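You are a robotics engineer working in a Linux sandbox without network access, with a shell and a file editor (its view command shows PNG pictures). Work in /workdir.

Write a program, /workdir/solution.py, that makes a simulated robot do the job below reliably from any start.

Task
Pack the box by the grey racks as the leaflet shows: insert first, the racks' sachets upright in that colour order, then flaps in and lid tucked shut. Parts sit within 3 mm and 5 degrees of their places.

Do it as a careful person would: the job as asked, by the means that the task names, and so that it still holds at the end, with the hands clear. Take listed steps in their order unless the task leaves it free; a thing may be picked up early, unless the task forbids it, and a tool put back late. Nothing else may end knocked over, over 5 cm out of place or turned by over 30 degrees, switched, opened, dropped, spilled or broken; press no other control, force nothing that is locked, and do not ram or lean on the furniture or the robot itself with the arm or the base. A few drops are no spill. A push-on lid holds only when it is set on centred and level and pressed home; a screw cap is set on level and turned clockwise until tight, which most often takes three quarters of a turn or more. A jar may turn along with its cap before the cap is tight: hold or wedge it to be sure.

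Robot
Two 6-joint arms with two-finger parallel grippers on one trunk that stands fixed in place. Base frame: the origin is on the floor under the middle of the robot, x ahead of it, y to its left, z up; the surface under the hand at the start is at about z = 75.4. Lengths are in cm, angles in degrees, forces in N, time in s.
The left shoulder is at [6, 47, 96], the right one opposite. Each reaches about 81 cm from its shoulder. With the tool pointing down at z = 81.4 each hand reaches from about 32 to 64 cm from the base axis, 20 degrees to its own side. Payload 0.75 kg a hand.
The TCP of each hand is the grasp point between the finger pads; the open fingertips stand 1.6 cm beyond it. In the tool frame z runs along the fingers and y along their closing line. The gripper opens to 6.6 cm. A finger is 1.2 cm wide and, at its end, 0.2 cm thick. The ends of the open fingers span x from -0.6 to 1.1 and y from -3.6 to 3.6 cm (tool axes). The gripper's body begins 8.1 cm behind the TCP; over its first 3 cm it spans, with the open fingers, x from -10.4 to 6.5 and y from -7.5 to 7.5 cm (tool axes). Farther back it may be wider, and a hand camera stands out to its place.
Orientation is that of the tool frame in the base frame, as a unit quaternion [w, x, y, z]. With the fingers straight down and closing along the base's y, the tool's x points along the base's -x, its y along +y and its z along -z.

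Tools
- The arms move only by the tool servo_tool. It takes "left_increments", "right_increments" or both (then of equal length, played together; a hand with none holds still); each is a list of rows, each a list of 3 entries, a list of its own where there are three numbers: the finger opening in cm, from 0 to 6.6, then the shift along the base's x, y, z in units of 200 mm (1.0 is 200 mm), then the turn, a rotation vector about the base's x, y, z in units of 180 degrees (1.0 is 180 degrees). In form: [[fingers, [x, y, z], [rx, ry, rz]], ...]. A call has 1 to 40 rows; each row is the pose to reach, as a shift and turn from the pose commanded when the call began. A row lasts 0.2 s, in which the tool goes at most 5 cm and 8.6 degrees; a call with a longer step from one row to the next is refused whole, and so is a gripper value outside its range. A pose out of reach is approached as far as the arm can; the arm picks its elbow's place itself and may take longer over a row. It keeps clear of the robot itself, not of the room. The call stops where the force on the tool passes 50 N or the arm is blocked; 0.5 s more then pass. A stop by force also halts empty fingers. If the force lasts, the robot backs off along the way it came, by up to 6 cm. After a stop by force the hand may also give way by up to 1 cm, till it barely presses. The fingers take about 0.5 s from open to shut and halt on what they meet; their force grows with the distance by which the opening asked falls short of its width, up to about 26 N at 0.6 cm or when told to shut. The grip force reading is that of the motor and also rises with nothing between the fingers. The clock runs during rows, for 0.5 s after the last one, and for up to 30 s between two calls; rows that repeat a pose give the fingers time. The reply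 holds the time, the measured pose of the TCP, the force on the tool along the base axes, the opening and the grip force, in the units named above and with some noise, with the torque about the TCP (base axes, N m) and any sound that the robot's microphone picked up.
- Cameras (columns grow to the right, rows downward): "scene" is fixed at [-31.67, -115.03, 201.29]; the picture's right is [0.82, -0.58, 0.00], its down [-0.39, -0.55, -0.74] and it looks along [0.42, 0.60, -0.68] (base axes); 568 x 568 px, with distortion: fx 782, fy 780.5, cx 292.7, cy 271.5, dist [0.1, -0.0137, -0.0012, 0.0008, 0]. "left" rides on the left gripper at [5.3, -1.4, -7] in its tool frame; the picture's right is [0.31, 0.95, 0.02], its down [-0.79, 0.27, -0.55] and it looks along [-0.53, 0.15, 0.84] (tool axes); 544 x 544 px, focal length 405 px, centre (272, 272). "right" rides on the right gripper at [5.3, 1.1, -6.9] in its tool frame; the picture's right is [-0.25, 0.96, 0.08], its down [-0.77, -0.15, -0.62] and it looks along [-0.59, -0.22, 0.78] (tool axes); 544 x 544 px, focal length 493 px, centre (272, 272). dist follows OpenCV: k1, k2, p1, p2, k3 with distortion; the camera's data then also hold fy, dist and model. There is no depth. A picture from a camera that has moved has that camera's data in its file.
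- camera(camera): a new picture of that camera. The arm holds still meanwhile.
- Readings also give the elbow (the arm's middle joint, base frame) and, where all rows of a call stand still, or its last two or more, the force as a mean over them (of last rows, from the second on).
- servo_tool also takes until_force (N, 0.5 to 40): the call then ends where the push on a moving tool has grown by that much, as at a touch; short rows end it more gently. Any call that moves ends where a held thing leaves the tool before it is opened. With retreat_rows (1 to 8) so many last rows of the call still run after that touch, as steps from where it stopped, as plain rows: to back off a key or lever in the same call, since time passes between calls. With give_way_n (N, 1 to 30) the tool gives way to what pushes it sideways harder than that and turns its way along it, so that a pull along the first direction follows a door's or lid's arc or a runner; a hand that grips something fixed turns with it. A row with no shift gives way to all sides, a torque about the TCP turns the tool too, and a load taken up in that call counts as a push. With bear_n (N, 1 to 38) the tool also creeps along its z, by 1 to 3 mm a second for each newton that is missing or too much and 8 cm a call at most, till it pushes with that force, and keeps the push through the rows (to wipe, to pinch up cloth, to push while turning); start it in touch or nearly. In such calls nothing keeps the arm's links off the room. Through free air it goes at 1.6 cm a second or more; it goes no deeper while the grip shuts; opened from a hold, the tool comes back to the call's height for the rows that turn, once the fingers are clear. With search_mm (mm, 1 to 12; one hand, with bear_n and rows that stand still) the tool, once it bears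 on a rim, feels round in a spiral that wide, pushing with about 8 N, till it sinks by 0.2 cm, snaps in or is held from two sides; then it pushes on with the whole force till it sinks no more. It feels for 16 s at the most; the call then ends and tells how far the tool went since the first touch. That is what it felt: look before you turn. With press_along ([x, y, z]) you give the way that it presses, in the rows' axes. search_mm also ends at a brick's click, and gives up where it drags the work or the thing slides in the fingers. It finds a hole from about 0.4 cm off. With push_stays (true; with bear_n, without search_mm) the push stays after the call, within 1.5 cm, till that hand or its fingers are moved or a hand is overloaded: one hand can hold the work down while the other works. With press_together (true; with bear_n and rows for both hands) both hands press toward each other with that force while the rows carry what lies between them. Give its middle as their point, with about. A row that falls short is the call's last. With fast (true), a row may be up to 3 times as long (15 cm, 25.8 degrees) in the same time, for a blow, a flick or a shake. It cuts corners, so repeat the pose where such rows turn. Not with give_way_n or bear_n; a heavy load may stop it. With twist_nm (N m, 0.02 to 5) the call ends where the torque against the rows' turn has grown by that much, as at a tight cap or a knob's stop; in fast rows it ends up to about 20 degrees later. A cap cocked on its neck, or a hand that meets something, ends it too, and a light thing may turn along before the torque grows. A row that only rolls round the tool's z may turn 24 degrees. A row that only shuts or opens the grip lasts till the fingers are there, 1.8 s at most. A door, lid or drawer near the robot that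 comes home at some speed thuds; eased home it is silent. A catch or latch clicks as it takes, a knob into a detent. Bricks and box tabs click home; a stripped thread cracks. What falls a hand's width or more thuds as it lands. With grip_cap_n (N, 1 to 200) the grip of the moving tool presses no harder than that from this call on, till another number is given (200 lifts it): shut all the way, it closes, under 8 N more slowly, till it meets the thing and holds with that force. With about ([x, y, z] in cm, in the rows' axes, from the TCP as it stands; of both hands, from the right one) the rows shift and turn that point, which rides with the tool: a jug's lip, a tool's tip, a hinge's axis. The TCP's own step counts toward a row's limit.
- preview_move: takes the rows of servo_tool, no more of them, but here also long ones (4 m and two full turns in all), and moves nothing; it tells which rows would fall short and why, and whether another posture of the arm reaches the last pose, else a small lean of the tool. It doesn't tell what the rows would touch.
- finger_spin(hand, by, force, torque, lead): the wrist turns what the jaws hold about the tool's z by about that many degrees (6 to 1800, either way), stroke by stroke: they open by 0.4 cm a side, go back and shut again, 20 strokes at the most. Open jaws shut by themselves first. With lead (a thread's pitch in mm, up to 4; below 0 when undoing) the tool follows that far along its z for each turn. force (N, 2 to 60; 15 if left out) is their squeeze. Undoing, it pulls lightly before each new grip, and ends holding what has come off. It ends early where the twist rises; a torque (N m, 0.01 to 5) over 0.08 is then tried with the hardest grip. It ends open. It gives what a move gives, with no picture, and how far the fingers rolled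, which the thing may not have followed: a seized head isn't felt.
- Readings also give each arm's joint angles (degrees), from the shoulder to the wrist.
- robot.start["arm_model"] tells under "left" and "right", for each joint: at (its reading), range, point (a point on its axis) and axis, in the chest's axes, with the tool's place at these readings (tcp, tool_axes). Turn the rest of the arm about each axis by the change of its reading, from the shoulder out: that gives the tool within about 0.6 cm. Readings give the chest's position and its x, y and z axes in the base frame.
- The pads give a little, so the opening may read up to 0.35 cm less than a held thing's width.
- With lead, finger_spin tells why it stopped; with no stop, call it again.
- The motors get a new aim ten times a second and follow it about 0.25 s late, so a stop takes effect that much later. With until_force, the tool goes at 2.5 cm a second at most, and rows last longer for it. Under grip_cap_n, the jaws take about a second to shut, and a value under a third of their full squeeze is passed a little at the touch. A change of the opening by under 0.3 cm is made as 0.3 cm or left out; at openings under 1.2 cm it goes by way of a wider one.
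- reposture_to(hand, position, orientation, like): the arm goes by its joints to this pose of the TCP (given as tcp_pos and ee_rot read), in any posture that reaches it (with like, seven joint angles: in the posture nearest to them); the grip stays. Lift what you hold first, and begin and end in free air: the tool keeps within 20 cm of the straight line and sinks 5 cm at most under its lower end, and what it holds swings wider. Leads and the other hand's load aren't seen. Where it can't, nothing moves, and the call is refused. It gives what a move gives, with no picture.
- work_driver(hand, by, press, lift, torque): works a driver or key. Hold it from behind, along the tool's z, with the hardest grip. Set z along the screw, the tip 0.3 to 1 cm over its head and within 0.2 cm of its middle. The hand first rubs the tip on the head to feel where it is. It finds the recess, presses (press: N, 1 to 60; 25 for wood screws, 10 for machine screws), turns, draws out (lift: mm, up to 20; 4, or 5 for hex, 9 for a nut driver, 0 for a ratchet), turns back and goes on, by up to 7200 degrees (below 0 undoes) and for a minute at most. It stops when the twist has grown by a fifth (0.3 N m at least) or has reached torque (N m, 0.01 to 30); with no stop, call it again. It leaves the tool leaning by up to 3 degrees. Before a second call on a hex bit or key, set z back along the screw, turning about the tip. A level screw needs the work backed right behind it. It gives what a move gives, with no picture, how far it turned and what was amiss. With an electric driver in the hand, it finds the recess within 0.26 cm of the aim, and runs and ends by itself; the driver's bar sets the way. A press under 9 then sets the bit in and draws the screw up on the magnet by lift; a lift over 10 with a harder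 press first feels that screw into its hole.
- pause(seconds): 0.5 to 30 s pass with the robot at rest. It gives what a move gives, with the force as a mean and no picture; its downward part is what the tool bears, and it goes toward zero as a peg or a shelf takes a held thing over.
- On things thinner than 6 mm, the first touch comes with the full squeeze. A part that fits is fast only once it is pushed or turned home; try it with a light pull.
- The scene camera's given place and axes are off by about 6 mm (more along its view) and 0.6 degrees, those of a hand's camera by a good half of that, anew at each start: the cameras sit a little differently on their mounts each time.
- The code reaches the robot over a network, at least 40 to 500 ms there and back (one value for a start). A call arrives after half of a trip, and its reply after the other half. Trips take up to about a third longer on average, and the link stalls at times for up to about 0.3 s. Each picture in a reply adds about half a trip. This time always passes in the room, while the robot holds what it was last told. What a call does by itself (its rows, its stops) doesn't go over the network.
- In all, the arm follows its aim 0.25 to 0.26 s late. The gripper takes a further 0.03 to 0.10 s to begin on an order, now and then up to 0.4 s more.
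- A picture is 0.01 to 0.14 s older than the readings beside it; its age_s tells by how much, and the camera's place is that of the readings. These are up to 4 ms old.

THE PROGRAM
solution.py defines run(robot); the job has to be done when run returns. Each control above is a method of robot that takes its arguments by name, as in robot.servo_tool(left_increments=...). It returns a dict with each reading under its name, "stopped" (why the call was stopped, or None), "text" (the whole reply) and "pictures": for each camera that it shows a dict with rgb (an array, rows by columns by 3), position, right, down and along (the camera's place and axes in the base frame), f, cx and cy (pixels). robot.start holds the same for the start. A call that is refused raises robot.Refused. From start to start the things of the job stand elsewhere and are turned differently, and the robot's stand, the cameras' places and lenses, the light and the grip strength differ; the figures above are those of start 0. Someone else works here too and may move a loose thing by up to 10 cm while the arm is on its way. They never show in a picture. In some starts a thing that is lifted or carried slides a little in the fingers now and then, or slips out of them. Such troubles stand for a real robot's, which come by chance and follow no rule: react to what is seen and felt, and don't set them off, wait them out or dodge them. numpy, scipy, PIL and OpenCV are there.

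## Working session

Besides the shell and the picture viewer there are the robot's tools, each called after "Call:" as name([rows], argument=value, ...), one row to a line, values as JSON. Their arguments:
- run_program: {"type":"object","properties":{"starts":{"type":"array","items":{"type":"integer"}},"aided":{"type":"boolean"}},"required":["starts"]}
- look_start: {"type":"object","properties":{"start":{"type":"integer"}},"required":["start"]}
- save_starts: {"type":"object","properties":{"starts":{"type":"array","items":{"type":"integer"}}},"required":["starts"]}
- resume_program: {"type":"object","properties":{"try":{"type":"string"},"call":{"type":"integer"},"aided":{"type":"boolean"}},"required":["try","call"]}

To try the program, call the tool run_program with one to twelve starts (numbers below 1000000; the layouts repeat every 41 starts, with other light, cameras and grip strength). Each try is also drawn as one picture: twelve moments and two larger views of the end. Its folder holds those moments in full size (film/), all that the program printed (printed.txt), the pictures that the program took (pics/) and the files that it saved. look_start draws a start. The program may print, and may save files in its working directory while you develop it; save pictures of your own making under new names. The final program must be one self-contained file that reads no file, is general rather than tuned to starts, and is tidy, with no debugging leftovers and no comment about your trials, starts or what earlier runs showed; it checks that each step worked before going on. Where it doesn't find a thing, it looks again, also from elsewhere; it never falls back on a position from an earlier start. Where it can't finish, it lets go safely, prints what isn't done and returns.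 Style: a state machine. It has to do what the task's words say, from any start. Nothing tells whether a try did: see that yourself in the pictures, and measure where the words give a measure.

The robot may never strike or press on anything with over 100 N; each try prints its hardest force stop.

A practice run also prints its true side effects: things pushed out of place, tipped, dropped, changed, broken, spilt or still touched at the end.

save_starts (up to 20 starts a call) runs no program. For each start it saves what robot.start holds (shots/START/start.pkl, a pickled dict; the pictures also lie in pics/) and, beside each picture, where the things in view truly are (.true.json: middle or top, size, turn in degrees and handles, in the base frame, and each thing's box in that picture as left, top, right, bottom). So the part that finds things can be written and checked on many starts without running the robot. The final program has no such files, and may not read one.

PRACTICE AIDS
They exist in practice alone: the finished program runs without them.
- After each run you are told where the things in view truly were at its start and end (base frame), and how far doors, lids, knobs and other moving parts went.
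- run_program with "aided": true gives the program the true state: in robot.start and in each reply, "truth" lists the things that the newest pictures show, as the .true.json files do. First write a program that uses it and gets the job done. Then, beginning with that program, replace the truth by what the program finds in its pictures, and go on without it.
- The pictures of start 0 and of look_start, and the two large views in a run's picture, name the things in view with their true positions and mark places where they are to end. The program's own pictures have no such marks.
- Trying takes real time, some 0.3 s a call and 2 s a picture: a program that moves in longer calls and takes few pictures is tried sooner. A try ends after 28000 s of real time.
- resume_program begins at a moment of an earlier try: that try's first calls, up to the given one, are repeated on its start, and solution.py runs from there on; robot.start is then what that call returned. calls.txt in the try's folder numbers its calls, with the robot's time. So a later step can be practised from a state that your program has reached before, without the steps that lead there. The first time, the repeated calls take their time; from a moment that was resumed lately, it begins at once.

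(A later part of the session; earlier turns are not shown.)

```bash
cd /workdir; sed -n 520,680p src/70_job.py; cat src/50_plan.py
```

```text
        scene = self.scene
        views = [(distance, yaw_of(scene.box) + heading - less, pitch) for less in (0, 15, 30) for distance in (26, 23, 30)]
        scene.face("right", scene.in_box(shift(-1, 0, 7))[:3, 3], views)
        picture = scene.look("right")
        self.world.loosen("box", 0.4)
        self.sight_box(picture)
        box = self.world.view(picture, scene.box)
        return [(edge_support(picture, Shape(lid_parts(angle, TUCK_OPEN)[0][:3]), box),
                 max(edge_support(picture, Shape(lid_parts(angle, bend)[0][3:]), box) for bend in range(31, 44, 3)))
                for angle in LID_ANGLES]

    def check_lid(self):
        self.scene.park("left")
        support, out = np.mean([self.sight_lid(30, 15), self.sight_lid(75, 30)], axis=0).T
        best = np.argmax(support + 0.5 * np.maximum(out, 0.55))
        note('  lid', LID_ANGLES[best], float(support[best]), 'out', float(out[best])); truly(self); sachets(self)  #D
        if support[best] < 0.55:
            raise Trouble("the lid can't be made out")
        lid = self.scene.lid = LID_ANGLES[best]
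        if lid > 12 or out[best] > 0.62:
            return "lower_lid" if lid > 50 else "tuck_lid"
        return "press_lid" if lid > 1 or not self.visits["press_lid", None] else "finish"

    def finger_ends(self, box):
        """Where the right hand's near and far fingers end, in the nominal lengths and the axes of this box."""
        ends = lattice(0.76, self.rig.arms["right"].width * np.array([0.5, -0.5]), 1.6)
        return apply(inv(box) @ self.world.hand("right"), ends) / self.world.scale

    def sight_held_lid(self):
        """The box's pose and the lid's angle as the right hand sees them from close by, the lid against its fingers."""
        scene, world, picture = self.scene, self.world, self.scene.look("right")
        (near, far), fits = self.finger_ends(scene.box), []
        for x in np.arange(-2, 1.6, 0.25):
            radius, _, height = far - LID_HINGE - (x, 0, 0)
            lid = shift(x) @ lid_pose(np.degrees(np.arctan2(height, -radius)))
            beyond, _, below = -apply(inv(lid), near) - (LID_LENGTH, 0, 0)
            shape = lid_shape(np.clip(np.degrees(np.arctan2(below, beyond)), TUCK_OPEN, 110))
            expected = world.view(picture, scene.in_box(lid))
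            fits.append(fit_shape(picture, shape, expected, spread(0.3, 0.5, 0.15, 1, 1, 2), (12, 8, 5, 3, 2)))
        fit = max(fits, key=lambda fit: fit.support - 0.1 * abs(fit.change[0]))
        lid = world.unview(picture, fit.pose)
        box = pose((0, 0, yaw_of(lid)), lid[:3, 3]) @ shift(*-LID_HINGE * world.scale)
        note('  UNDER', np.array([f.support for f in fits]), float(fit.support), difference(scene.box, box)[[0, 2, 5]], 'near', self.finger_ends(box)[0], 'angle', float(turn_of(inv(box) @ lid)[1]), 'W', self.rig.arms["right"].width); mark(picture, fit.pose, lid_shape(100)); truly(self)  #D
        return box, turn_of(inv(box) @ lid)[1]

    def tuck_lid(self):
        """With a backstop behind the box, bend the tuck flap by its edge, then lead it in by its face."""
        scene, world, closing = self.scene, self.world, Closing(self.scene.box, self.world.scale)
        yaw = Planner(scene).backstop_yaw(scene.box)
        scene.travel("right", closing.astride(-6.5, 15, 6, aside=4), opening=TUCK_OPENING)
        self.rig.grip("left", 0)
        scene.travel("left", closing.backstop(yaw, 2, 6, 5))
        self.rig.move("left", closing.backstop(yaw, 1.8, 0, 1.5), speed=8)
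        self.rig.settle("left", closing.backstop(yaw, 1.6), (0.6, 0.4, 0.25))
        self.push("left", closing.backstop(yaw, -0.7))
        self.push("right", closing.astride(-8.3, 11, 6), closing.astride(-8.3, 8.5, 6), speed=5)
        (box, _), stop = self.sight_held_lid(), world.hand("left")
        astride = Closing(box, world.scale).astride
        self.rig.settle("right", astride(-6.8, 8.1, 6), (0.4, 0.25, 0.2))
        self.push("right", astride(-6.2, 8.1, 6), astride(-5.6, 7.9, 11), astride(-5, 7.8, 12), touching=False)
        self.push("left", stop)
        astride = Closing(self.lead_in(box), world.scale).astride
        opening = self.rig.arms["right"].opening
        self.push("right", astride(-5.4, 6.9, 3, opening))
        self.push("right", *[astride(x, z, 6, opening) for x, z in ((-5.6, 9.5), (-8.3, 10.5), (-8.3, 15))], speed=4)
        self.push("left", closing.backstop(yaw, 1.5), closing.backstop(yaw, 2, 10, 5), speed=6)
        return "check_lid"

    def lead_in(self, box):
        """Steer the bent flap between wall and sachets; the grip makes the fine steps. Gives the box's last pose."""
        arm, x, z = self.rig.arms["right"], -np.inf, 0
        for _ in range(14):
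            astride, miss = Closing(box, self.world.scale).astride, x - TUCK_AIM
            opening = arm.opening + np.copysign(max(1.4 * abs(miss), 0.31), miss)
            if abs(opening - TUCK_OPENING) > 0.7:
                self.push("right", *[astride(-4.55, 7.8, 12)] * bool(miss < -0.3), astride(TUCK_AIM + 0.07, 7.4, 7.5),
                          touching=False, opening=TUCK_OPENING)
            elif abs(miss) > 0.115:
                self.rig.grip("right", opening)
            else:
                self.push("right", astride(TUCK_AIM - 0.05, 7.1 if z > 7.35 else 6.7, 7, arm.width), touching=False)
            box, angle = self.sight_held_lid()
            x, _, z = self.finger_ends(box)[0]
            if angle < 8.4:
                break
        return box

    def press_lid(self):
        closing = Closing(self.scene.box, self.world.scale)
        self.scene.travel("right", closing.astride(-4.1, 11, 0, 2), opening=2)
        self.push("right", closing.astride(-4.1, 8.5, 0, 2), closing.astride(-4.1, 5.8, 0, 2))
        self.push("right", closing.astride(-4.1, 11, 0, 2), speed=6)
        return "check_lid"

    def finish(self):
        for hand in HANDS:
            self.scene.park(hand)
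        print("The box is packed and shut.")
        return "done"

    def raise_hands(self):
        for hand, arm in self.rig.arms.items():
            if hand in self.free_hands() and arm.squeezes:
                self.rig.grip(hand, min(arm.width + 1.5, 6.6))
            here = self.world.hand(hand)
            self.rig.go(hand, moved(here, (0, 0, max(self.world.table + 16 - here[2, 3], 0))), speed=6)

    def recover(self):
        """Get the hands clear, and find out what they still hold and where the box stands."""
        scene = self.scene
        if not scene.sachets:
            return "survey"
        if self.grip is not None and not self.rig.arms[self.hand].squeezes:
            self.let_go(self.rig.arms[self.hand].width)
            if self.sachet:
                self.sachet.status = "lost"
        self.raise_hands()
        hand = max(self.free_hands(), key=lambda hand: SIDE[hand] * scene.box[1, 3])
        scene.park(OTHER[hand])
        self.world.loosen("box", 0.3)
        scene.locate("box", hand)
        scene.park(hand)
        return "place_box" if scene.shapes["box"] in (EMPTY_BOX, OPEN_BOX) else "next_step"

    def put_back(self):
        if self.grip is not None:
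            self.scene.park(OTHER[self.hand])
            self.scene.travel(self.hand, moved(self.taken_at, (0, 0, 8)), speed=10)
            self.rig.go(self.hand, moved(self.taken_at, (0, 0, 0.3)), speed=4)
            self.let_go(min(self.rig.arms[self.hand].width + 0.7, 6.6))

    def give_up(self):
        scene = self.scene
        for step in (self.put_back, self.raise_hands):
            try:
                step()
            except (Trouble, self.rig.robot.Refused) as trouble:
                print(f"{step.__name__}: {trouble}")
        undone = ["the insert isn't in the box"] * (scene.insert_in_box is None)
        undone += [f"{10 - len(self.packed())} of 10 sachets aren't packed"] * (len(self.packed()) < 10)
        print("Not done:", "; ".join(undone + ["the lid isn't tucked shut"]) + ".")
        return "done"

    def run(self, state="survey"):
        while state != "done":
            snapshot(self, state)  #D
            self.visits[state, self.sachet] += 1
            if state != "next_step" and self.visits[state, self.sachet] > (10 if state.startswith("check") else 6):
                state = "give_up"
            try:
                state = getattr(self, state)()
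            except (Trouble, self.rig.robot.Refused) as trouble:
                print(f"{state}: {trouble}")
                note('TROUBLE', trouble)  #D
                state = "recover"
        snapshot(self, state)  #D


def run(robot):
    Job(robot).run()


# ---------------------------------------------------------------- keeping clear
# What moves is a set of balls (x, y, z, radius); what stands is a list of rounded blocks.

FINGER_BALLS = np.array([[0.27, 0.2, 1.2, 0.5], [0.1, 0.5, 0, 0.9], [0, 0.9, -1.8, 1.5], [0, 1.5, -4.5, 2.2]])
BODY_BALLS = np.array([[0, 5.5, -9.5, 2.4], [0, -5.5, -9.5, 2.4], [0, 2, -9.3, 2.8], [0, -2, -9.3, 2.8],
                       [5.8, 0, -8.2, 2.9], [0, 0, -13.5, 4], [0, 0, -19, 4.5], [-5, 0, -12, 2.8], [-8.2, 0, -10.8, 3.1]])
PITCHES = range(20, 60, 5)
TUCK_OPENING, TUCK_AIM = 4.6, -4.77


def block(T, low, high, radius=0.0):
    return inv(T @ shift(*np.add(low, high) / 2)), np.subtract(high, low) / 2, radius


def placed(T, balls):
    return np.column_stack([apply(T, balls[:, :3]), balls[:, 3]])


def balls_at(points, radius=0.0):
    return np.insert(points, 3, radius, axis=1)


def hand_balls(opening):
    fingers = FINGER_BALLS + [0, opening / 2, 0, 0]
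    return np.vstack([BODY_BALLS, fingers, fingers * [1, -1, 1, 1]])


def clearance(balls, blocks):
    """The least distance from the balls to the blocks; leading axes of balls stand for separate cases."""
    least = np.full(balls.shape[:-2], np.inf)
    for to_block, half, radius in blocks:
        out = np.abs(apply(to_block, balls[..., :3])) - half
        distance = norm(np.maximum(out, 0)) + np.minimum(out.max(-1), 0) - radius
        least = np.minimum(least, (distance - balls[..., 3]).min(-1))
    return least


def lack(value, wanted):
    return np.maximum(wanted - value, 0) ** 2


def scaled(T, scale):
    return moved(T, (scale - 1) * T[:3, 3])


def tips_at(T, yaw, pitch, depth=0.0):
    """The tool pose that puts the middle of the fingertips this far below T's origin."""
    return T @ shift(z=-depth) @ pointing(yaw, pitch) @ shift(*-FINGERTIPS)


def finger_depth(thickness, pitch):
    """How deep the middle of the fingertips lies below the level at which a finger has grown so thick."""
    return (thickness - 0.23) / 0.43 * np.cos(np.radians(pitch + 11.5)) - 0.49 * np.sin(np.radians(pitch))


def between(A, B, step=1.5):
    by, turn = gap(A, B)
    count = int(max(norm(by) / step, norm(turn) / (5 * step))) + 1
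    return [moved(A, part * by, part * turn) for part in np.arange(1, count + 1) / count]


def along(poses, step=1.5):
    return [T for A, B in zip(poses, poses[1:]) for T in between(A, B, step)]


def lid_block(box, scale, angle=LID_OPEN):
    return block(box @ scaled(lid_pose(angle), scale), scale * np.array([-11.8, -7, -0.8]), scale * np.array([0, 7, 0.1]))


def box_balls(scale):
    rim = np.vstack([lattice([-BOX_X, BOX_X], np.linspace(-7, 7, 7), 2), lattice(np.linspace(-4, 4.5, 5), [-7, 7], 2),
                     lattice(np.linspace(-4, 4.5, 5), [-8.2, 8.2], 8.7)])
    lid = apply(lid_pose(LID_OPEN), lattice([-4, -7, -10.2], np.linspace(-7, 7, 5), 0))
    return balls_at(scale * np.vstack([rim, lid]))


def box_grip(box, scale, hand, filled, above=0.0):
    """The tool pose that pinches the box's front wall, or a flap if sachets leave no room behind the wall."""
    if filled:
        flap = box @ shift(0, SIDE[hand] * BOX_Y * scale, BOX_Z * scale) @ rot_x(SIDE[hand] * (90 - FLAP_OPEN))
        return tips_at(flap, 0, 25, -1 - above)
    return tips_at(box @ shift(-5.15 * scale, SIDE[hand], BOX_Z * scale), -90 * SIDE[hand], 20, 2 - above)


class Closing:
    """The tool poses for closing a box. Places are nominal and in the box's axes."""

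    RIGHT_TURN = rot_x(25) @ pointing(-15, 35)
    FLANK = (1.2, -1.15, -0.55)

    def __init__(self, box, scale):
        self.box, self.scale = box, scale
        self.line = np.clip(3 - box[1, 3], -1, 3)    # along which the two hands work against each other

    def touch(self, place, turn, point):
        """The tool pose with this turn that puts a point of the tool at the place."""
        return self.box @ shift(*self.scale * np.array(place)) @ turn @ inv(shift(*point))

    def straddle(self, hand, place, opening, lean, pitch):
        """One finger behind the other, the near one at the place, the hand leaning toward the robot."""
        turn = rot_y(-lean) @ pointing(-90 * SIDE[hand], pitch)
        return self.touch(place, turn, (0.76, -SIDE[hand] * opening / 2, 1.6))

    def flap(self, hand, y, z):
        """Shut fingertips by the flap on the hand's own side."""
        if hand == "left":
            return self.straddle(hand, (-2.6, y + np.clip(z - 7.1, 0, 0.7), z), 0, 15, 30)
        return self.touch((-3, -y, z), self.RIGHT_TURN, (0.76, 0, 1.6))

    def flap_sweep(self, hand):
        return [self.flap(hand, y, z) for y, z in ((9.8, 7.9), (7.2, 8.0), (6.3, 7.8), (5.8, 7.2), (5.7, 6.4))]

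    def hook(self, angle, radius=7.0, y=6.9):
        """The open left hand, its far finger behind the side edge of the lid at this angle."""
        turn = pointing(-90 - np.clip(yaw_of(self.box) - 5, 0, 20), 42)
        return self.touch(apply(lid_pose(angle), [-radius, y, 0]), turn, (0, 3.3, -1))

    def drawing(self, opening, lean, z=6.7, y=5.8):
        """The left hand's near finger on its flap and the far one behind the lid."""
        return self.straddle("left", (-1.4, y, z), opening, lean, 20)

    def over_lid(self, y, z):
        return self.touch((-1.5, -y, z), self.RIGHT_TURN, FINGERTIPS)

    def astride(self, x, z, lean, opening=TUCK_OPENING, aside=0.0):
        """The right hand's near finger before the tuck flap and the far one over the lid."""
        return self.straddle("right", (x, self.line - 1.2 - aside, z), opening, lean, 38)

    def backstop(self, yaw, behind, aside=0.0, above=0.0):
        """The left hand's shut fingers, their flank by the lid's hinge."""
        return self.touch(LID_HINGE + (behind, self.line + aside, above), pointing(yaw, 40), self.FLANK)

    def extremes(self):
        return {"left": [self.hook(127), self.backstop(-95, 2)],
                "right": [self.flap("right", 10, 11), self.astride(-7.4, 13, 9), self.astride(-4.8, 6.6, 0)]}


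class Planner:
    """Chooses where the box should stand, how it gets there and how steeply each part is held."""

    SLIDE_COST = 6

    def __init__(self, scene):
        self.arms, self.scale, self.leaflet = scene.rig.arms, scene.world.scale, scene.leaflet_block()
        self.solid, self.standing = (scene.part_blocks(headroom) + [self.leaflet] for headroom in (0, 9))
        self.front = min(scene.where(rack)[0, 3] for rack in scene.racks.values()) - 4
        self.filled = any(sachet.status == "packed" for sachet in scene.sachets)

    def strain(self, hand, poses, blocks):
        """How badly these tool poses lack reach or room."""
        reach = min(self.arms[hand].slack_in_reach(T) for T in poses)
        room = clearance(np.vstack([placed(T, BODY_BALLS) for T in poses]), blocks)
        return 3 * lack(reach, 2.5) + 100 * lack(reach, 0.8) + 2 * lack(room, 2.0)

    def pitch_for(self, hand, source, target, box):
        """The best pitch for taking a part from source to target, and its cost."""
        blocks = [self.leaflet, lid_block(box, self.scale)]
        costs = [self.strain(hand, [tips_at(T, 0, pitch, depth) for T in (source, target) for depth in (1, -9)], blocks)
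                 + ((pitch - 20) / 18) ** 2 for pitch in PITCHES]
        return PITCHES[np.argmin(costs)], min(costs)

    def backstop_yaw(self, box):
        """The more the fingers come from behind, the less the box can wedge them upward."""
        closing, best = Closing(box, self.scale), min(-108, -90 - yaw_of(box))
        return min(np.arange(best, -65, 4), key=lambda yaw: ((yaw - best) / 40) ** 2
                   + self.strain("left", [closing.backstop(yaw, 4)], [self.leaflet]))

    def slide(self, box, goal, hands):
        """The hand and the poses by which the box is best slid to the goal, and the cost."""
        by, turn = gap(box, goal)
        outline, options = box_balls(self.scale), []
        wanted = min(1.5, clearance(placed(box, outline), self.solid))
        for x, y, part in itertools.product((0.5, 0, 1), (0.5, 0, 1), (0.5, 0, 1)):
            route = [box, moved(box, by * [x, y, 0], part * turn), goal]
            way = along(route, 2)
            room = clearance(np.array([placed(T, outline) for T in way]), self.solid).min()
            options.append((3 * lack(room, wanted) + 100 * lack(room, wanted - 1.3) + 0.02 * len(way), route, way))
            if room >= wanted:
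                break
        cost, route, way = min(options, key=lambda option: option[0])
        grips = {hand: [box_grip(T, self.scale, hand, self.filled) for T in [box @ shift(z=5)] + way] for hand in hands}
        strain, _, hand = min((self.strain(hand, grips[hand], [self.leaflet]), -SIDE[hand] * box[1, 3], hand) for hand in hands)
        return hand, route[1:], cost + strain

    def work_cost(self, box, stages):
        """How awkward the work is with the box here. Later stages cost at most what sliding it once more does.

        Each stage lists moves (hand, source, target in the box); closing the box follows as the last."""
        costs = [[self.pitch_for(hand, source, box @ target, box)[1] for hand, source, target in moves] for moves in stages]
        closing = sum(self.strain(hand, poses, [self.leaflet]) for hand, poses in Closing(box, self.scale).extremes().items())
        now, *later = [max(each) + 0.1 * sum(each) for each in costs] + [0.5 * closing]
        return now + np.minimum(later, self.SLIDE_COST + 3).sum()

    def standing_cost(self, outlines):
        room = clearance(outlines, self.standing)
        return (2 * lack(room, 1.8) + 100 * lack(room, 0.5) + 0.2 * lack(clearance(outlines, [self.leaflet]), 4)
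                + 0.5 * lack(outlines[..., 0].min(-1), self.front))

    def candidates(self, box, moves):
        """Poses for the box that have room and seem within reach, the likeliest first, each with its cost so far."""
        tools = [(hand, tips_at(target, 0, 35, -9)) for hand, _, target in moves]
        tools = tools or [(hand, T) for hand, poses in Closing(np.eye(4), self.scale).extremes().items() for T in poses]
        spots, found = lattice(np.arange(28, 58), np.arange(-16, 25), box[2, 3]), []
        for yaw in range(-60, 76, 5):
            cost = self.standing_cost(placed(rot_z(yaw), box_balls(self.scale)) + balls_at(spots)[:, None])
            cost += (yaw / 35) ** 2 + 0.03 * norm(spots - box[:3, 3])
            slacks = [arm.span - norm(spots - arm.shoulder + apply(rot_z(yaw) @ T, arm.wrist))
                      for arm, T in ((self.arms[hand], T) for hand, T in tools)]
            guess = cost + 0.4 * lack(np.min(slacks, axis=0), 4.5)
            found += [(guess[i], cost[i], pose((0, 0, yaw), spots[i])) for i in np.argsort(guess)[[0, 1, 3, 6, 10, 16, 25]]]
        return [item[1:] for item in sorted(found, key=lambda item: item[0])[:70]]

    def place_for(self, box, stages, hands, gain):
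        """The hand and the route that bring the box to a good place, or None if that doesn't gain so much."""
        least = min(self.standing_cost(placed(box, box_balls(self.scale))), 10) + (yaw_of(box) / 35) ** 2
        least, best = least + self.work_cost(box, stages) - gain, None
        for cost, goal in self.candidates(box, sum(stages, [])) if least > 0 else ():
            if cost < least:
                cost += self.work_cost(goal, stages)
            if cost < least:
                hand, route, more = self.slide(box, goal, hands)
                if cost + more < least:
                    least, best = cost + more, (hand, route)
        return best
```

```bash
cd /workdir; cat src/60_scene.py; cat dev/ed.py
```

```text
# ---------------------------------------------------------------- the scene

@dataclass
class Sighting:
    """A pose as a camera saw it, so that it gains from all that is learnt of the arm later."""
    hand: str
    joints: np.ndarray
    seen: np.ndarray


@dataclass(eq=False)
class Sachet:
    hand: str
    hue: float
    sighting: Sighting
    rack_slot: int
    colour: str = None
    slot: int = None
    status: str = "racked"        # then "held" and "packed", or "lost"
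    offset: tuple = (0.0, 0.0)    # of its top edge from where it belongs, along and across the slot
    retaken: int = 0


OCTAHEDRON = 1.25 * np.vstack([np.eye(3), -np.eye(3)])


class Scene:
    """Knows where everything is, looks at it and takes the hands safely past it."""

    def __init__(self, rig):
        self.rig, self.world = rig, rig.world
        self.racks, self.sachets, self.known = {}, [], set()
        self.leaflet = self.insert_in_box = None
        self.loads = {hand: np.zeros((0, 4)) for hand in HANDS}
        self.shapes = {"box": EMPTY_BOX, "insert": INSERT}
        self.lid = LID_OPEN

    @property
    def box(self):
        return self.world.thing("box")

    def in_box(self, T):
        return self.box @ scaled(T, self.world.scale)

    def where(self, sighting, height=0.0):
        """A sighting as an upright pose at this nominal height."""
        T = self.world.unview(sighting, sighting.seen)
        return pose((0, 0, yaw_of(T)), (*T[:2, 3], self.world.table + height * self.world.scale))

    def top_of(self, sachet):
        return self.where(sachet.sighting, RACK_FLOOR + SACHET_HEIGHT)

    def leaflet_foot(self):
        """The leaflet's pose and its own scale, which follows from its standing on the table."""
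        eye, T = self.world.camera(self.leaflet)[:3, 3], self.world.unview(self.leaflet, self.leaflet.seen)
        stretch = (eye[2] - self.world.table) / (eye[2] - T[2, 3])
        return pose((0, 0, yaw_of(T)), eye + stretch * (T[:3, 3] - eye)), stretch * self.world.scale

    # -- what is in the way

    def leaflet_block(self):
        foot, scale = self.leaflet_foot()
        return block(foot @ rot_y(LEAFLET_LEAN), (0, -LEAFLET_Y * scale, 0), (4, LEAFLET_Y * scale, LEAFLET_TOP * scale))

    def part_blocks(self, headroom=0.0):
        """The racks and the parts that stand outside the box."""
        blocks = [block(self.where(rack), (-4, -7.8, 0), (4, 7.8, 3)) for rack in self.racks.values()]
        blocks += [block(self.top_of(sachet), (-4.7, -0.3, -6), (4.7, 0.3, headroom))
                   for sachet in self.sachets if sachet.status == "racked"]
        if "insert" in self.known:
            blocks.append(block(self.world.thing("insert"), (-5, -6.8, 0), (5, 6.8, 2.8 + headroom)))
        return blocks

    def hand_blocks(self, hand):
        return [block(shift(*ball[:3]), (0, 0, 0), (0, 0, 0), ball[3] + 1)
                for ball in placed(self.world.hand(hand), self.balls(hand))]

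    def obstacles(self, hand):
        scale, table = self.world.scale, block(shift(z=self.world.table), (0, -90, -9), (90, 90, 0))
        blocks = self.part_blocks() + self.hand_blocks(OTHER[hand]) + [table]
        if self.leaflet:
            blocks.append(self.leaflet_block())
        if "box" in self.known:
            blocks += [block(self.box, scale * np.array([-5.3, -8.2, 0]), scale * np.array([5.3, 8.2, 8.8])),
                       lid_block(self.box, scale, self.lid)]
        else:
            blocks.append(block(shift(z=self.world.table), (28, -20, 0), (70, 25, 18)))
        return blocks

    def balls(self, hand):
        return np.vstack([hand_balls(self.rig.arms[hand].width), self.loads[hand]])

    def travel(self, hand, goal, *then, **how):
        """Take a hand to the goal by the clearest of several ways, then straight through further poses."""
        self.rig.bend_wrist(hand)
        here, arm, balls, blocks = self.world.hand(hand), self.rig.arms[hand], self.balls(hand), self.obstacles(hand)
        pitch = -np.degrees(np.arcsin((here[2, 0] + goal[2, 0]) / 2))
        yaw = np.mean([wrap(yaw_of(T) + 50 * SIDE[hand]) for T in (here, goal)]) - 50 * SIDE[hand]
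        middle = shift(*(here[:3, 3] + goal[:3, 3]) / 2) @ pointing(yaw, pitch)
        routes = [[middle, goal]]
        for rise, back in itertools.product((0, 4, 9, 15), (0, 6, 12)):
            top = max(here[2, 3], goal[2, 3]) + rise
            routes.append([moved(T, (x, 0, top - T[2, 3])) for T, x in ((here, 0), (middle, -back), (goal, 0))] + [goal])

        def cost(route):
            way = along([here] + route)
            room = clearance(np.array([placed(T, balls) for T in way]), blocks)
            return lack(room, 1.6).sum() + 0.03 * len(way) + 10 * lack(min(map(arm.slack_in_reach, way)), 0.7)

        for route in sorted(routes, key=cost)[:4]:
            swept = np.vstack([placed(T, balls) for T in along([here] + route)])
            clear = cost(route) < 50 and clearance(swept, self.hand_blocks(OTHER[hand])) > -1.5
            if clear and self.rig.path(hand, route, 16) is not None:
                if cost(route) > 3: note('  TIGHT travel', hand, float(cost(route)))  #D
                return self.rig.move(hand, *route, *then, **how)
        raise Trouble(f"the {hand} hand finds no way")

    def park(self, hand):
        y = self.where(self.racks[hand])[1, 3] + SIDE[hand] * 8
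        self.travel(hand, shift(25, y, 104) @ pointing(0, 0), opening=None if len(self.loads[hand]) else 6.6)

    # -- looking

    def aimed(self, hand, target, distance, heading, pitch):
        """The tool pose whose camera sees the target between the fingers, along this heading."""
        mount, midline = self.rig.arms[hand].mount, lattice(0.9, 0, np.arange(1.6, -3, -0.1))
        eye, (_, down, ahead) = mount[:3, 3], apply(inv(mount), midline).T
        ray = unit(midline[np.argmax(down > -0.13 * ahead)] - eye)
        x, y, _ = apply(pointing(0, pitch), ray)
        turn = pointing(heading - np.degrees(np.arctan2(y, x)), pitch)
        return shift(*target - apply(turn, eye + distance * ray)) @ turn

    def face(self, hand, target, views, avoid=()):
        """Take the first of the views (distance, heading, pitch) that has room and is within reach."""
        blocks, arm = self.obstacles(hand) + list(avoid), self.rig.arms[hand]
        poses = [self.aimed(hand, target, *view) for view in views]
        costs = [lack(clearance(placed(T, hand_balls(6.6)), blocks), 2) + lack(arm.slack_in_reach(T), 2) + 0.02 * i
                 for i, T in enumerate(poses)]
        for i in np.argsort(costs):
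            joints = self.world.joints_for(hand, poses[i], arm.joints) if costs[i] < 2.5 else None
            if joints is not None and abs(joints[Arm.WRIST_BEND]) > 14:
                return self.travel(hand, poses[i], opening=6.6)
        raise Trouble(f"the {hand} hand has no room for a view")

    def look(self, hand):
        return self.past_other_hand(self.rig.look(hand))

    def past_other_hand(self, picture):
        other = OTHER[picture.hand]
        balls = placed(inv(self.world.camera(picture)) @ self.world.hand(other), hand_balls(self.rig.arms[other].width))
        return picture.without(*(ball[:3] + ball[3] * OCTAHEDRON for ball in balls if ball[2] > 2 * ball[3]))

    def spot(self, name, picture, reach=0.0, turn=40):
        """Learn a thing's place from a picture, searching within reach if it has moved. Gives the shape that fits."""
        world, shape = self.world, self.shapes[name]
        if name == "box" and name in self.known:
            if world.measure(name, picture, shape, 0.74 if reach else 0.6):
                return shape
            if self.lid == LID_OPEN and world.measure(name, picture, BARE_BOX, 0.74):
                return BARE_BOX
        if not reach:
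            return None
        fit, quality = search_shape(picture, shape, world.view(picture, world.thing(name)),
                                    (reach, reach, 0, 0, 0, turn), PAST_INSERT if name == "insert" else None)
        note('  search', name, float(quality))  #D
        if quality < 0.66:
            return None
        if name not in self.known or not world.measure(name, picture, shape, fit.support - 0.06, (3, 2, 1.2), fit.pose):
            world.put(name, world.unview(picture, fit.pose), 3)
            if name in self.known and not world.measure(name, picture, shape, 0.66, (3, 2, 1.2), fit.pose):
                return None
        return shape

    def locate(self, name, hand, distance=27, heading=0, pitch=-5):
        """Look at the box or the insert until it is where it was expected, in the middle of the picture."""
        height, misses = 7 if name == "box" else 1.5, 0
        for _ in range(6):
            before = self.world.thing(name)
            aside = [(0, 0), (0, 0), (0, 8), (0, -8), (-8, 0), (8, 0)][misses]
            views = itertools.product(distance + 7 * bool(misses) + np.array([0, 4, -3, 8]),
                                      heading - SIDE[hand] * np.array([0, 25, 50]), pitch + np.array([0, 10, 20, 30]))
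            self.face(hand, before[:3, 3] + (*aside, height), views)
            if not self.spot(name, self.look(hand), 12):
                misses += 1
            elif norm(gap(before, self.world.thing(name))[0]) < 2.5 and not misses:
                return self.world.thing(name)
            else:
                misses = 0
        raise Trouble(f"the {name} can't be seen")

    def find_rack(self, hand, guess, slots=range(5)):
        """Look round a guess for a rack with sachets in these slots, until it is seen whole between the fingers."""
        for x, y in ((0, 0), (0, 9), (0, -9), (8, 0), (-7, 0), (7, 10), (7, -10)):
            place, spans = np.array([guess[0] + x, guess[1] + y, self.world.table]), (15, 12, 0, 0, 0, 45)
            self.travel(hand, shift(*place + (-12, 0, 31)) @ pointing(0, -8), opening=6.6)
            for looks in range(4):
                picture = self.look(hand)
                if "box" in self.known:
                    picture.cover(apply(self.world.view(picture, self.box), BARE_BOX.points))
                seen, quality = search_rack(picture, self.world.view(picture, shift(*place)), spans, slots)
                before, place = place, self.where(Sighting(hand, picture.joints, seen))[:3, 3]
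                note('  rack', hand, float(quality), place)  #D
                if quality < 0.55 or norm(place[:2] - guess[:2]) > 22:
                    break
                if looks and quality > 0.68 and norm(place - before) < 1.6:
                    self.racks[hand] = Sighting(hand, picture.joints, seen)
                    return place
                spans = (6, 7, 0, 0, 0, 45)
                self.face(hand, place + (0, 0, 4), itertools.product((34, 38), (0, -SIDE[hand] * 20), (-8, 4, 16)))
        raise Trouble(f"the {hand} rack can't be found")

    def find(self, name, hands, guess):
        """Search for the box or the insert round a guess until two pictures agree."""
        world, turn = self.world, 180 if name == "box" else 90
        for aside, hand in itertools.product(((0, 0), (-6, 0), (6, 0), (0, 8), (0, -8)), hands):
            world.put(name, shift(*guess + (*aside, 0)), 3)
            self.park(OTHER[hand])
            for distance in (36, 30, 33):
                before = world.thing(name)
                views = itertools.product((distance, distance + 5), (0, -SIDE[hand] * 30), (-5, 8, 20))
                self.face(hand, before[:3, 3] + (0, 0, 5 if name == "box" else 1), views)
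                if not self.spot(name, self.look(hand), 12, turn):
                    break
                by, turned = gap(before, world.thing(name))
                if distance != 36 and norm(by) < 2 and abs(wrap(turned[2], 2 * turn)) < 8:
                    self.known.add(name)
                    return hand
        raise Trouble(f"the {name} can't be found")

    def rack_views(self, hand, slots=range(5)):
        """The sachets that one view of a rack after the other shows, at a slant so that their faces are seen."""
        for heading, pitch in ((55, 5), (70, 12), (40, 15)):
            rack = self.where(self.racks[hand])
            views = itertools.product((29, 33), yaw_of(rack) + SIDE[hand] * heading * np.array([-1, -0.7, 1]), [pitch])
            self.face(hand, rack[:3, 3] + (0, 0, 4), views)
            picture, found = self.look(hand), []
            seen, quality = search_rack(picture, self.world.view(picture, rack), (1.8, 1.2, 0, 0, 0, 5), slots)
            note('  rack', hand, float(quality), difference(self.world.view(picture, rack), seen))  #D
            if quality < 0.5:
                continue
            self.racks[hand] = Sighting(hand, picture.joints, seen)
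            for slot, out in enumerate((0.5, 0, 0, 0, -0.5)):
                seat, spans = seen @ rack_seat(slot) @ shift(y=out), (2.7, 1.1 + abs(out), 0, 0, 0, 8)
                T, quality = max((search_sachet(picture, hue, seat, spans) for hue in HUES.values()), key=lambda m: m[1])
                hue, _ = hue_at(picture, apply(T, SACHET_BORDER))
                note('  sachet', hand, slot, float(quality), float(hue)); mark(picture, T)  #D
                if quality > 0.25:
                    found.append(Sachet(hand, hue, Sighting(hand, picture.joints, T), slot))
            yield found

    def find_sachets(self, hand):
        for found in self.rack_views(hand):
            if len(found) == 5:
                return found
        raise Trouble(f"the {hand} rack doesn't show five sachets")

    def find_in_rack(self, wanted):
        """Look over a rack anew, in case it or its sachets have moved. Tells whether the wanted sachet is in it."""
        hand = wanted.hand
        sachets = [s for s in self.sachets if s.hand == hand and s.status == "racked" and s is not wanted] + [wanted]
        slots = [sachet.rack_slot for sachet in sachets]
        with suppress(Trouble):
            self.find_rack(hand, self.where(self.racks[hand])[:3, 3], slots)
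        for found in self.rack_views(hand, slots):
            for sachet in sachets:
                alike = [seen for seen in found if same_colour(seen.hue, sachet.hue)]
                if alike:
                    seen = min(alike, key=lambda seen: abs(seen.rack_slot - sachet.rack_slot))
                    found.remove(seen)
                    sachet.sighting, sachet.rack_slot = seen.sighting, seen.rack_slot
            if alike:
                return True
        return False

    def view_leaflet(self, foot, point, heading, pitch):
        views = [(distance, heading, pitch) for distance in (38, 34, 42)]
        self.face("right", apply(foot, on_leaflet(point * [0.8, 1] - [0, 5])), views)
        return self.look("right")

    def read_leaflet(self):
        """The colour order, from the icons in the corners of the leaflet's steps 3 to 7."""
        icons = np.array([[(1 - step % 4) * LEAFLET_CELL + 1.15, LEAFLET_ROWS[step // 4] - 1] for step in range(2, 7)])
        window, world = lattice(np.arange(-0.9, 1, 0.07), np.arange(-0.9, 1, 0.07), 0)[:, :2], self.world
        guess = shift(*self.where(self.racks["right"])[:3, 3] + (10, -10, 0))
        for aside, heading, pitch in ((0, 0, 35), (5, -10, 40), (-5, 10, 30), (0, -20, 35), (10, 0, 42), (-10, 0, 28)):
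            picture, hues = self.view_leaflet(guess @ shift(y=aside), icons.mean(0), heading, pitch), {}
            fit, quality = search_shape(picture, LEAFLET, world.view(picture, guess), (7, 12, 3, 0, 0, 12), PAST_LEAFLET)
            note('  leaflet', float(quality)); mark(picture, fit.pose, LEAFLET)  #D
            if quality < 0.62:
                continue
            self.leaflet = Sighting("right", picture.joints, fit.pose)
            for looks_left in (3, 2, 1, 0):
                for i, icon in enumerate(icons):
                    points = apply(fit.pose, on_leaflet(icon + window))
                    if fit.support > 0.62 and picture.shows(picture.project(points)).all():
                        hues.setdefault(i, icon_hue(picture, points))
                hidden = [icon for i, icon in enumerate(icons) if i not in hues]
                if not hidden or not looks_left:
                    break
                picture = self.view_leaflet(self.leaflet_foot()[0], hidden[0], heading, pitch)
                expected = world.view(picture, world.unview(self.leaflet, self.leaflet.seen))
                fit, _ = search_shape(picture, LEAFLET, expected, (0, 3, 3, 0, 0, 0), tries=3)
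                note('  leaflet again', float(fit.support)); mark(picture, fit.pose, LEAFLET)  #D
            if not hidden:
                hues = [hues[i] for i in range(5)]
                order = name_colours(hues, 1)
                note('  icons', np.array(hues))  #D
                if all(same_colour(hue, HUES[name]) for hue, name in zip(hues, order)):
                    return order
        raise Trouble("the leaflet can't be read")
def sub(f,a,b):
    f=_f(f);s=open(f).read();assert s.count(a)==1,(f,a,s.count(a));open(f,'w').write(s.replace(a,b))
def cut(f,a,z,b):
    f=_f(f);s=open(f).read();assert s.count(a)==1,(f,a,s.count(a));i=s.index(a);j=s.index(z,i) if z else len(s);open(f,'w').write(s[:i]+b+s[j:])
def _f(f):
    import glob;return glob.glob('/workdir/src/%d_*.py'%f)[0] if isinstance(f,int) else '/workdir/'+f
```

```bash
cd /workdir; cat src/40_arms.py
```

```text
# ---------------------------------------------------------------- the robot

class Trouble(Exception):
    """A step did not work."""


class Arm:
    """One arm's kinematics, its readings and the play that friction gives its joints."""

    JOINTS, WRIST_BEND = [0, 1, 3, 4, 5, 6], 4

    def __init__(self, start, hand):
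        model = start["arm_model"][hand]
        chest = pose(Rotation.from_matrix(np.transpose(start["chest axes"])).as_rotvec(degrees=True),
                     start["chest position"])
        self.hand = hand
        self.home = np.array(model["at"])[self.JOINTS]
        self.range = np.array(model["range"])[self.JOINTS]
        self.points = apply(chest, model["point"])[self.JOINTS]
        self.axes = unit(np.array(model["axis"])[self.JOINTS] @ chest[:3, :3].T)
        self.tool = chest @ pose(Rotation.from_matrix(np.transpose(model["tool_axes"])).as_rotvec(degrees=True),
                                 model["tcp"])
        self.shoulder, elbow, wrist = self.points[[1, 2, 4]]
        self.span = norm(elbow - self.shoulder) + norm(wrist - elbow)
        self.wrist = apply(inv(self.tool), wrist)
        self.lead = np.zeros(6)
        self.opening = float(np.clip(start[hand + "_gripper_width"], 0, 6.6))
        self.mount = None
        self.read(start)

    def read(self, reply):
        """Take the joint angles from a reply, sharpened by the finer reading of the tool's pose."""
        joints = np.array(reply[self.hand + "_joint angles"])[self.JOINTS]
        T, J = self.forward(joints, slopes=True)
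        weights = np.array([50, 50, 50, 8, 8, 8])
        A = np.vstack([J * weights[:, None], 20 * np.eye(6)])
        b = np.r_[np.concatenate(gap(T, read_pose(reply, self.hand))) * weights, np.zeros(6)]
        self.joints = joints + np.linalg.lstsq(A, b, rcond=None)[0]
        self.width = reply[self.hand + "_gripper_width"]
        self.squeezes = reply[self.hand + "_grip_force"] > 2 and self.width > 0.03
        self.reading = read_pose(reply, self.hand)

    def forward(self, joints, slopes=False):
        T, axes, points = np.eye(4), [], []
        for axis, point, angle in zip(self.axes, self.points, joints - self.home):
            axes.append(T[:3, :3] @ axis)
            points.append(apply(T, point))
            link = pose(axis * angle)
            link[:3, 3] = point - link[:3, :3] @ point
            T = T @ link
        T = T @ self.tool
        if not slopes:
            return T
        return T, np.hstack([np.radians(np.cross(axes, T[:3, 3] - points)), axes]).T

    def inverse(self, goal, joints):
        """The joint angles near the given ones that reach the goal, or None."""
        weights = np.array([1, 1, 1, 0.3, 0.3, 0.3])
        for _ in range(40):
            T, J = self.forward(joints, slopes=True)
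            error, J = np.concatenate(gap(T, goal)) * weights, J * weights[:, None]
            if norm(error) < 0.003:
                return joints
            step = np.linalg.solve(J.T @ J + 1e-5 * np.eye(6), J.T @ error)
            joints = np.clip(joints + step * min(1, 15 / np.abs(step).max()), self.range[:, 0] + 3, self.range[:, 1] - 3)
        return None

    def slack_in_reach(self, T):
        """How much farther the wrist could be from the shoulder."""
        return self.span - norm(apply(T, self.wrist) - self.shoulder)

    def play(self, T):
        """How far each joint's aim must lead before it moves; the shoulder's grows with its load."""
        out = norm((apply(T, self.wrist) - self.shoulder)[:2])
        return np.array([0.07, max(0.4, 0.0235 * out), 0.35, 0.15, 0.15, 0.05])

    def aims(self, path):
        """Aims that lead each joint through the path of joint angles in spite of its play and its lag."""
        at, lead, step, aims = self.joints, self.lead, np.zeros(6), []
        for joints in path:
            if ((np.abs(step) > 2) & (step * (joints - at) < 0)).any():
                aims += [at + lead] * 2
            step = joints - at
            goes = (np.abs(step) > 0.08) | (step * lead > 1e-4)
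            lead = np.where(goes, np.sign(step) * self.play(self.forward(joints)), lead)
            if not aims and np.abs(lead - self.lead).max() > 0.5:
                aims.append(at + lead)
            at = np.where(goes, joints, at)
            aims.append(at + lead)
        return aims, lead


class World:
    """A Kalman filter over the arms' errors, the table's height, the scale and the things' places."""

    WOBBLE = np.array([0.07, 0.07, 0.05, 0.2, 0.2, 0.2])
    THINGS = ("box", "insert")

    def __init__(self, arms):
        self.arms = arms
        priors = {"table": ([75.2], [1.0]), "scale": ([1.0], [0.025])}
        for hand in HANDS:
            priors[hand, "joints"] = np.zeros(6), [0.6, 1.0, 1.2, 1.5, 2.5, 3.5]
            priors[hand, "base"] = np.zeros(3), [0.3, 0.3, 0.3]
            priors[hand, "wobble"] = np.zeros(6), self.WOBBLE
        for name in self.THINGS:
            priors[name] = np.zeros(3), [1, 1, 1]
        ends = np.cumsum([len(mean) for mean, _ in priors.values()])
        self.part = {key: slice(end - len(priors[key][0]), end) for key, end in zip(priors, ends)}
        self.x = np.concatenate([mean for mean, _ in priors.values()])
        self.P = spread(*np.concatenate([sigma for _, sigma in priors.values()]))

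    @property
    def scale(self):
        return self.x[self.part["scale"]][0]

    @property
    def table(self):
        return self.x[self.part["table"]][0]

    def thing(self, name, x=None):
        x = self.x if x is None else x
        px, py, yaw = x[self.part[name]]
        return pose((0, 0, yaw), (px, py, x[self.part["table"]][0]))

    def hand(self, hand, joints=None, x=None):
        """The true pose of a hand's tool."""
        x, arm = self.x if x is None else x, self.arms[hand]
        T = arm.forward((arm.joints if joints is None else joints) + x[self.part[hand, "joints"]])
        wobble = x[self.part[hand, "wobble"]]
        return moved(T, x[self.part[hand, "base"]] + wobble[:3], wobble[3:])

    def joints_for(self, hand, T, near):
        """The joint readings at which a hand is truly at T, or None."""
        offsets, base, wobble = (self.x[self.part[hand, key]] for key in ("joints", "base", "wobble"))
        joints = self.arms[hand].inverse(moved(T, -base - wobble[:3], -wobble[3:]), near + offsets)
        return None if joints is None else joints - offsets

    def camera(self, picture, x=None):
        return self.hand(picture.hand, picture.joints, x) @ self.arms[picture.hand].mount

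    def view(self, picture, T, x=None):
        """The pose T in a picture's camera axes, in nominal lengths."""
        x = self.x if x is None else x
        seen = inv(self.camera(picture, x)) @ T
        seen[:3, 3] /= x[self.part["scale"]][0]
        return seen

    def unview(self, picture, seen):
        T = seen.copy()
        T[:3, 3] *= self.scale
        return self.camera(picture) @ T

    def fade(self, key, keep, sigmas):
        part = self.part[key]
        self.P[part, :] *= keep
        self.P[:, part] *= keep
        self.P[part, part] += spread(*sigmas)

    def hand_went(self, hand, distance):
        keep = np.exp(-distance / 25)
        self.x[self.part[hand, "wobble"]] *= keep
        self.fade((hand, "wobble"), keep, self.WOBBLE * np.sqrt(1 - keep ** 2))

    def put(self, name, T, doubt):
        """Take a thing to be about at T, whatever was known of it."""
        self.x[self.part[name]] = T[0, 3], T[1, 3], yaw_of(T)
        self.fade(name, 0, (doubt, doubt, 5 * doubt))

    def loosen(self, name, doubt):
        self.fade(name, 1, (doubt, doubt, 5 * doubt))

    def expect(self, name, picture):
        """A thing's expected pose in a picture, its slopes by the state and its covariance."""
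        expected = self.view(picture, self.thing(name))
        A = np.zeros((6, len(self.x)))
        for key in ("table", "scale", name, *((picture.hand, k) for k in ("joints", "base", "wobble"))):
            for i in range(len(self.x))[self.part[key]]:
                x = self.x.copy()
                x[i] += 1e-3
                A[:, i] = difference(expected, self.view(picture, self.thing(name, x), x)) / 1e-3
        return expected, A, A @ self.P @ A.T + spread(0.03, 0.03, 0.04, 0.2, 0.2, 0.1)

    def measure(self, name, picture, shape, least=0.6, widths=(8, 5, 3, 2, 1.2), start=None):
        """Fit a thing in a picture and learn from it if the fit is good. Gives the fit, or None."""
        expected, A, cov = self.expect(name, picture)
        fit = fit_shape(picture, shape, expected, cov, widths, start)
        if fit.support < least or fit.change @ np.linalg.solve(cov, fit.change) > 60:
            return None
        gain = self.P @ A.T @ np.linalg.inv(cov)
        self.x += gain @ fit.change
        self.P -= gain @ (cov - fit.cov) @ gain.T
        self.P = (self.P + self.P.T) / 2
        return fit


class Rig:
    """Moves the hands to true poses and takes their pictures."""

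    def __init__(self, robot):
        self.robot = robot
        self.arms = {hand: Arm(robot.start, hand) for hand in HANDS}
        self.world = World(self.arms)

    def look(self, hand):
        arm = self.arms[hand]
        raw = self.robot.camera(camera=hand)["pictures"][hand]
        picture = Picture(raw, hand, arm.joints)
        if arm.mount is None:
            axes = Rotation.from_matrix(np.column_stack([raw["right"], raw["down"], raw["along"]]))
            given = inv(arm.reading) @ pose(axes.as_rotvec(degrees=True), raw["position"])
            arm.mount = camera_on_hand(picture, given, arm.width)
            if arm.mount is None:
                raise Trouble(f"the {hand} camera doesn't show its fingers")
        for piece in FINGER_PIECES:
            for corners in both_sides([np.add(piece, [0, arm.width / 2, 0])]):
                picture.cover(apply(inv(arm.mount), corners))
        return picture

    def path(self, hand, poses, speed):
        """Joint angles, one set a row, along straight lines through the poses; None if out of reach."""
        here, joints, path = self.world.hand(hand), self.arms[hand].joints, []
        for goal in poses:
            by, turn = gap(here, goal)
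            rows = int(np.ceil(max(norm(by) / (0.2 * speed), norm(turn) / min(7.0, 0.6 * speed + 1), 1e-6)))
            for part in np.arange(1, rows + 1) / rows:
                joints = self.world.joints_for(hand, moved(here, part * by, part * turn), joints)
                if joints is None:
                    return None
                path.append(joints)
            here = goal
        return path

    def go(self, hand, *poses, **how):
        return self.go_both({hand: poses}, **how)

    def go_both(self, routes, speed=16.0, opening=None, rest=1, touching=False, **options):
        """Take each hand through its poses. Gives the reason if the robot stopped early."""
        aimed, leads, before = {}, {}, {}
        for hand, poses in routes.items():
            arm, path = self.arms[hand], self.path(hand, poses, speed)
            if path is None:
                raise Trouble(f"a place is out of the {hand} hand's reach")
            aims, leads[hand] = arm.aims(path)
            aimed[hand] = self.within_row_limits(arm, [arm.joints + arm.lead] + aims)
            before[hand] = arm.joints
            arm.opening = arm.opening if opening is None else float(opening)
        length = max(len(aims) for aims in aimed.values()) + rest
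        stopped = None
        for first in range(0, length - 1, 40):
            rows = {}
            for hand, aims in aimed.items():
                arm = self.arms[hand]
                base, *goals = [arm.forward(aims[min(i, len(aims) - 1)]) for i in range(first, min(first + 41, length))]
                rows[hand + "_increments"] = [[arm.opening, (by / 20).tolist(), (turn / 180).tolist()]
                                              for by, turn in (gap(base, goal) for goal in goals)]
            reply = self.robot.servo_tool(**rows, **options)
            for arm in self.arms.values():
                arm.read(reply)
            stopped = reply["stopped"] or ("a row fell short" if "hand out of reach" in reply["text"] else None)
            if stopped:
                break
        for hand, aims in aimed.items():
            arm = self.arms[hand]
            behind, play = aims[-1] - arm.joints, arm.play(arm.reading)
            went = arm.joints - before[hand]
            if stopped:
                arm.lead = np.zeros(6)
            elif touching:
                arm.lead = behind
            else:
                far = np.ptp(aims, axis=0) > 2 * play + 0.5
                slid = np.abs(went) > np.where(np.sign(went) * behind > -0.3 * play, 0.12, 0.3)
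                arm.lead = np.select([far, slid], [leads[hand], np.sign(went) * play], behind).clip(-play, play)
            self.world.hand_went(hand, np.abs(went).max())
        return stopped

    @staticmethod
    def within_row_limits(arm, aims):
        out = aims[:1]
        for a, b in zip(aims, aims[1:]):
            by, turn = gap(arm.forward(a), arm.forward(b))
            out += list(np.linspace(a, b, int(max(norm(by) / 4.6, norm(turn) / 8.0, np.abs(b - a).max() / 15)) + 2)[1:])
        return out

    def move(self, hand, *poses, **how):
        stopped = self.go(hand, *poses, **how)
        if stopped:
            raise Trouble(f"the {hand} hand was stopped: {stopped}")

    def bend_wrist(self, hand):
        """Bend a wrist that is straight or bent backward the usual way, lest the next path turn it over."""
        arm = self.arms[hand]
        if arm.joints[Arm.WRIST_BEND] < 4:
            like = np.r_[arm.joints[:3], 0, 12, wrap(arm.joints[3] + arm.joints[5])]
            turn = np.roll(Rotation.from_matrix(arm.forward(like)[:3, :3]).as_quat(), 1)
            arm.read(self.robot.reposture_to(hand=hand, position=(arm.reading[:3, 3] + (0, 0, 3)).tolist(),
                                             orientation=turn.tolist(), like=np.insert(like, 2, 0).tolist()))
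            arm.lead = np.zeros(6)
            note('  BENT', hand, like, arm.joints)  #D

    def lift(self, hand, height, **how):
        """Raise a hand; one that was pressing on something takes more than one go."""
        goal = moved(self.world.hand(hand), (0, 0, height))
        for _ in range(4):
            self.move(hand, goal, **how)
            if goal[2, 3] - self.world.hand(hand)[2, 3] < 0.3 + 0.1 * height:
                return
            note('  RELIFT', float(height), float(goal[2, 3] - self.world.hand(hand)[2, 3]))  #D

    def settle(self, hand, goal, within, hop=1.4):
        """Come down on the goal, and again from above until the hand is there: short steps are followed poorly.

        Part of each miss is chance, so only part of it is made up for. Gives the last miss."""
        aim, held_up = goal, 0
        for hops in range(7):
            self.move(hand, *[moved(aim, (0, 0, hop))] * (hops > 0), aim, speed=4.5, rest=0)
            by, _ = gap(goal, self.world.hand(hand))
            aim, miss = moved(goal, 0.35 * by.clip(-0.5, 0.5) * (1, 1, hops > 0)), apply(rot_z(-yaw_of(goal)), by)
            note('  settle', hand[0], hops, miss)  #D
            held_up += miss[2] > 0.7
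            if held_up == 2 or (np.abs(miss) < np.multiply(within, 1 + 0.12 * hops)).all():
                break
        return miss

    def grip(self, hand, opening, **options):
        """Work the fingers with the arm at rest. Gives the opening that they reach."""
        self.go(hand, opening=opening, rest=3, touching=True, **options)
        return self.arms[hand].width
```

```bash
cd /workdir; awk '/^def top_edge/,/^def edge_support/' src/30_vision.py | head -70; grep -n "FINGER" src/20_shapes.py; diff -rq src out/src_060
```

```text
def top_edge(picture, hue, T):
    """How far to the side of T a sachet's top edge lies, seen edge-on from above, and how clear it is."""
    image = cv2.GaussianBlur(picture.tint(hue), (0, 0), 0.05 * picture.focal / norm(T[:3, 3]))
    xs = np.linspace(-3.6, 4.2, 40)
    score = patch_score(picture, [(image, lattice(xs, [-0.06, 0.06], -0.2), 1), (image, lattice(xs, [-0.3, 0.3], -0.2), -0.7)])
    changes, scores = scan(score, T @ shift(y=-0.6), (0, 1.25, 0, 0, 0, 3), 0.02, 1)
    return changes[0][1] - 0.6, scores[0]


def side_edges(picture, hue, T):
    """How far along its length from T a sachet lies, by the upper part of its two ends; None if that isn't clear."""
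    image, ends = picture.tone(hue, T), []
    full = np.percentile(picture.at(image, picture.project(apply(T, SACHET_BORDER))), 75)
    image = np.sqrt(np.clip(image / (full + 1e-3), 0, 1))
    for end in (1, -1):
        inner, outer = (lattice(end * (SACHET_X + side * np.array([0.05, 0.1, 0.15])), 0, np.linspace(-1, -0.1, 10))
                        for side in (-1, 1))
        changes, scores = scan(patch_score(picture, [(image, inner, 1), (image, outer, -1)]), T, (0.56, 0, 0, 0, 0, 0), 0.02, 1)
        if scores[0] > 0.15:
            ends.append(changes[0][0])
    return np.mean(ends) if len(ends) == 2 and np.ptp(ends) < 0.4 else None


def hue_at(picture, points):
    """The mean hue of the coloured ones among these points (camera axes), and how coloured they are."""
    uv = picture.project(points)
    hue, saturation, value = picture.at(picture.hsv, uv).T
    mean = np.mean(picture.shows(uv) * saturation ** 3 * np.minimum(value, 0.5) * np.exp(1j * np.radians(hue)))
    return np.degrees(np.angle(mean)), abs(mean)


def name_colours(hues, each):
    """Share the colours out among these hues, so many of each."""
    names = list(HUES) * each
    cost = np.square(wrap(np.array(hues)[:, None] - [HUES[name] for name in names]))
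    return [names[i] for i in linear_sum_assignment(cost)[1]]


def icon_hue(picture, points):
    """The hue of a small coloured mark that lies among these points (camera axes) on a pale ground."""
    pixels = picture.at(picture.rgb, picture.project(points)) / picture.white
    chroma = np.log(pixels + 0.1) - np.log(pixels + 0.1).mean(1, keepdims=True)
    mark = pixels[np.argsort(norm(chroma - np.median(chroma, axis=0)))[-len(points) // 25:]].mean(0)
    mark /= np.median(pixels, axis=0) ** 0.75
    return cv2.cvtColor(mark[None, None], cv2.COLOR_RGB2HSV)[0, 0, 0]
148:FINGER_PIECES = (
152:FINGERTIPS = np.array([0.27, 0, 1.6])
153:FINGER_BACK = np.array([[0.76, 0.23, 1.6], [1.85, 2.55, -3.7]])
```

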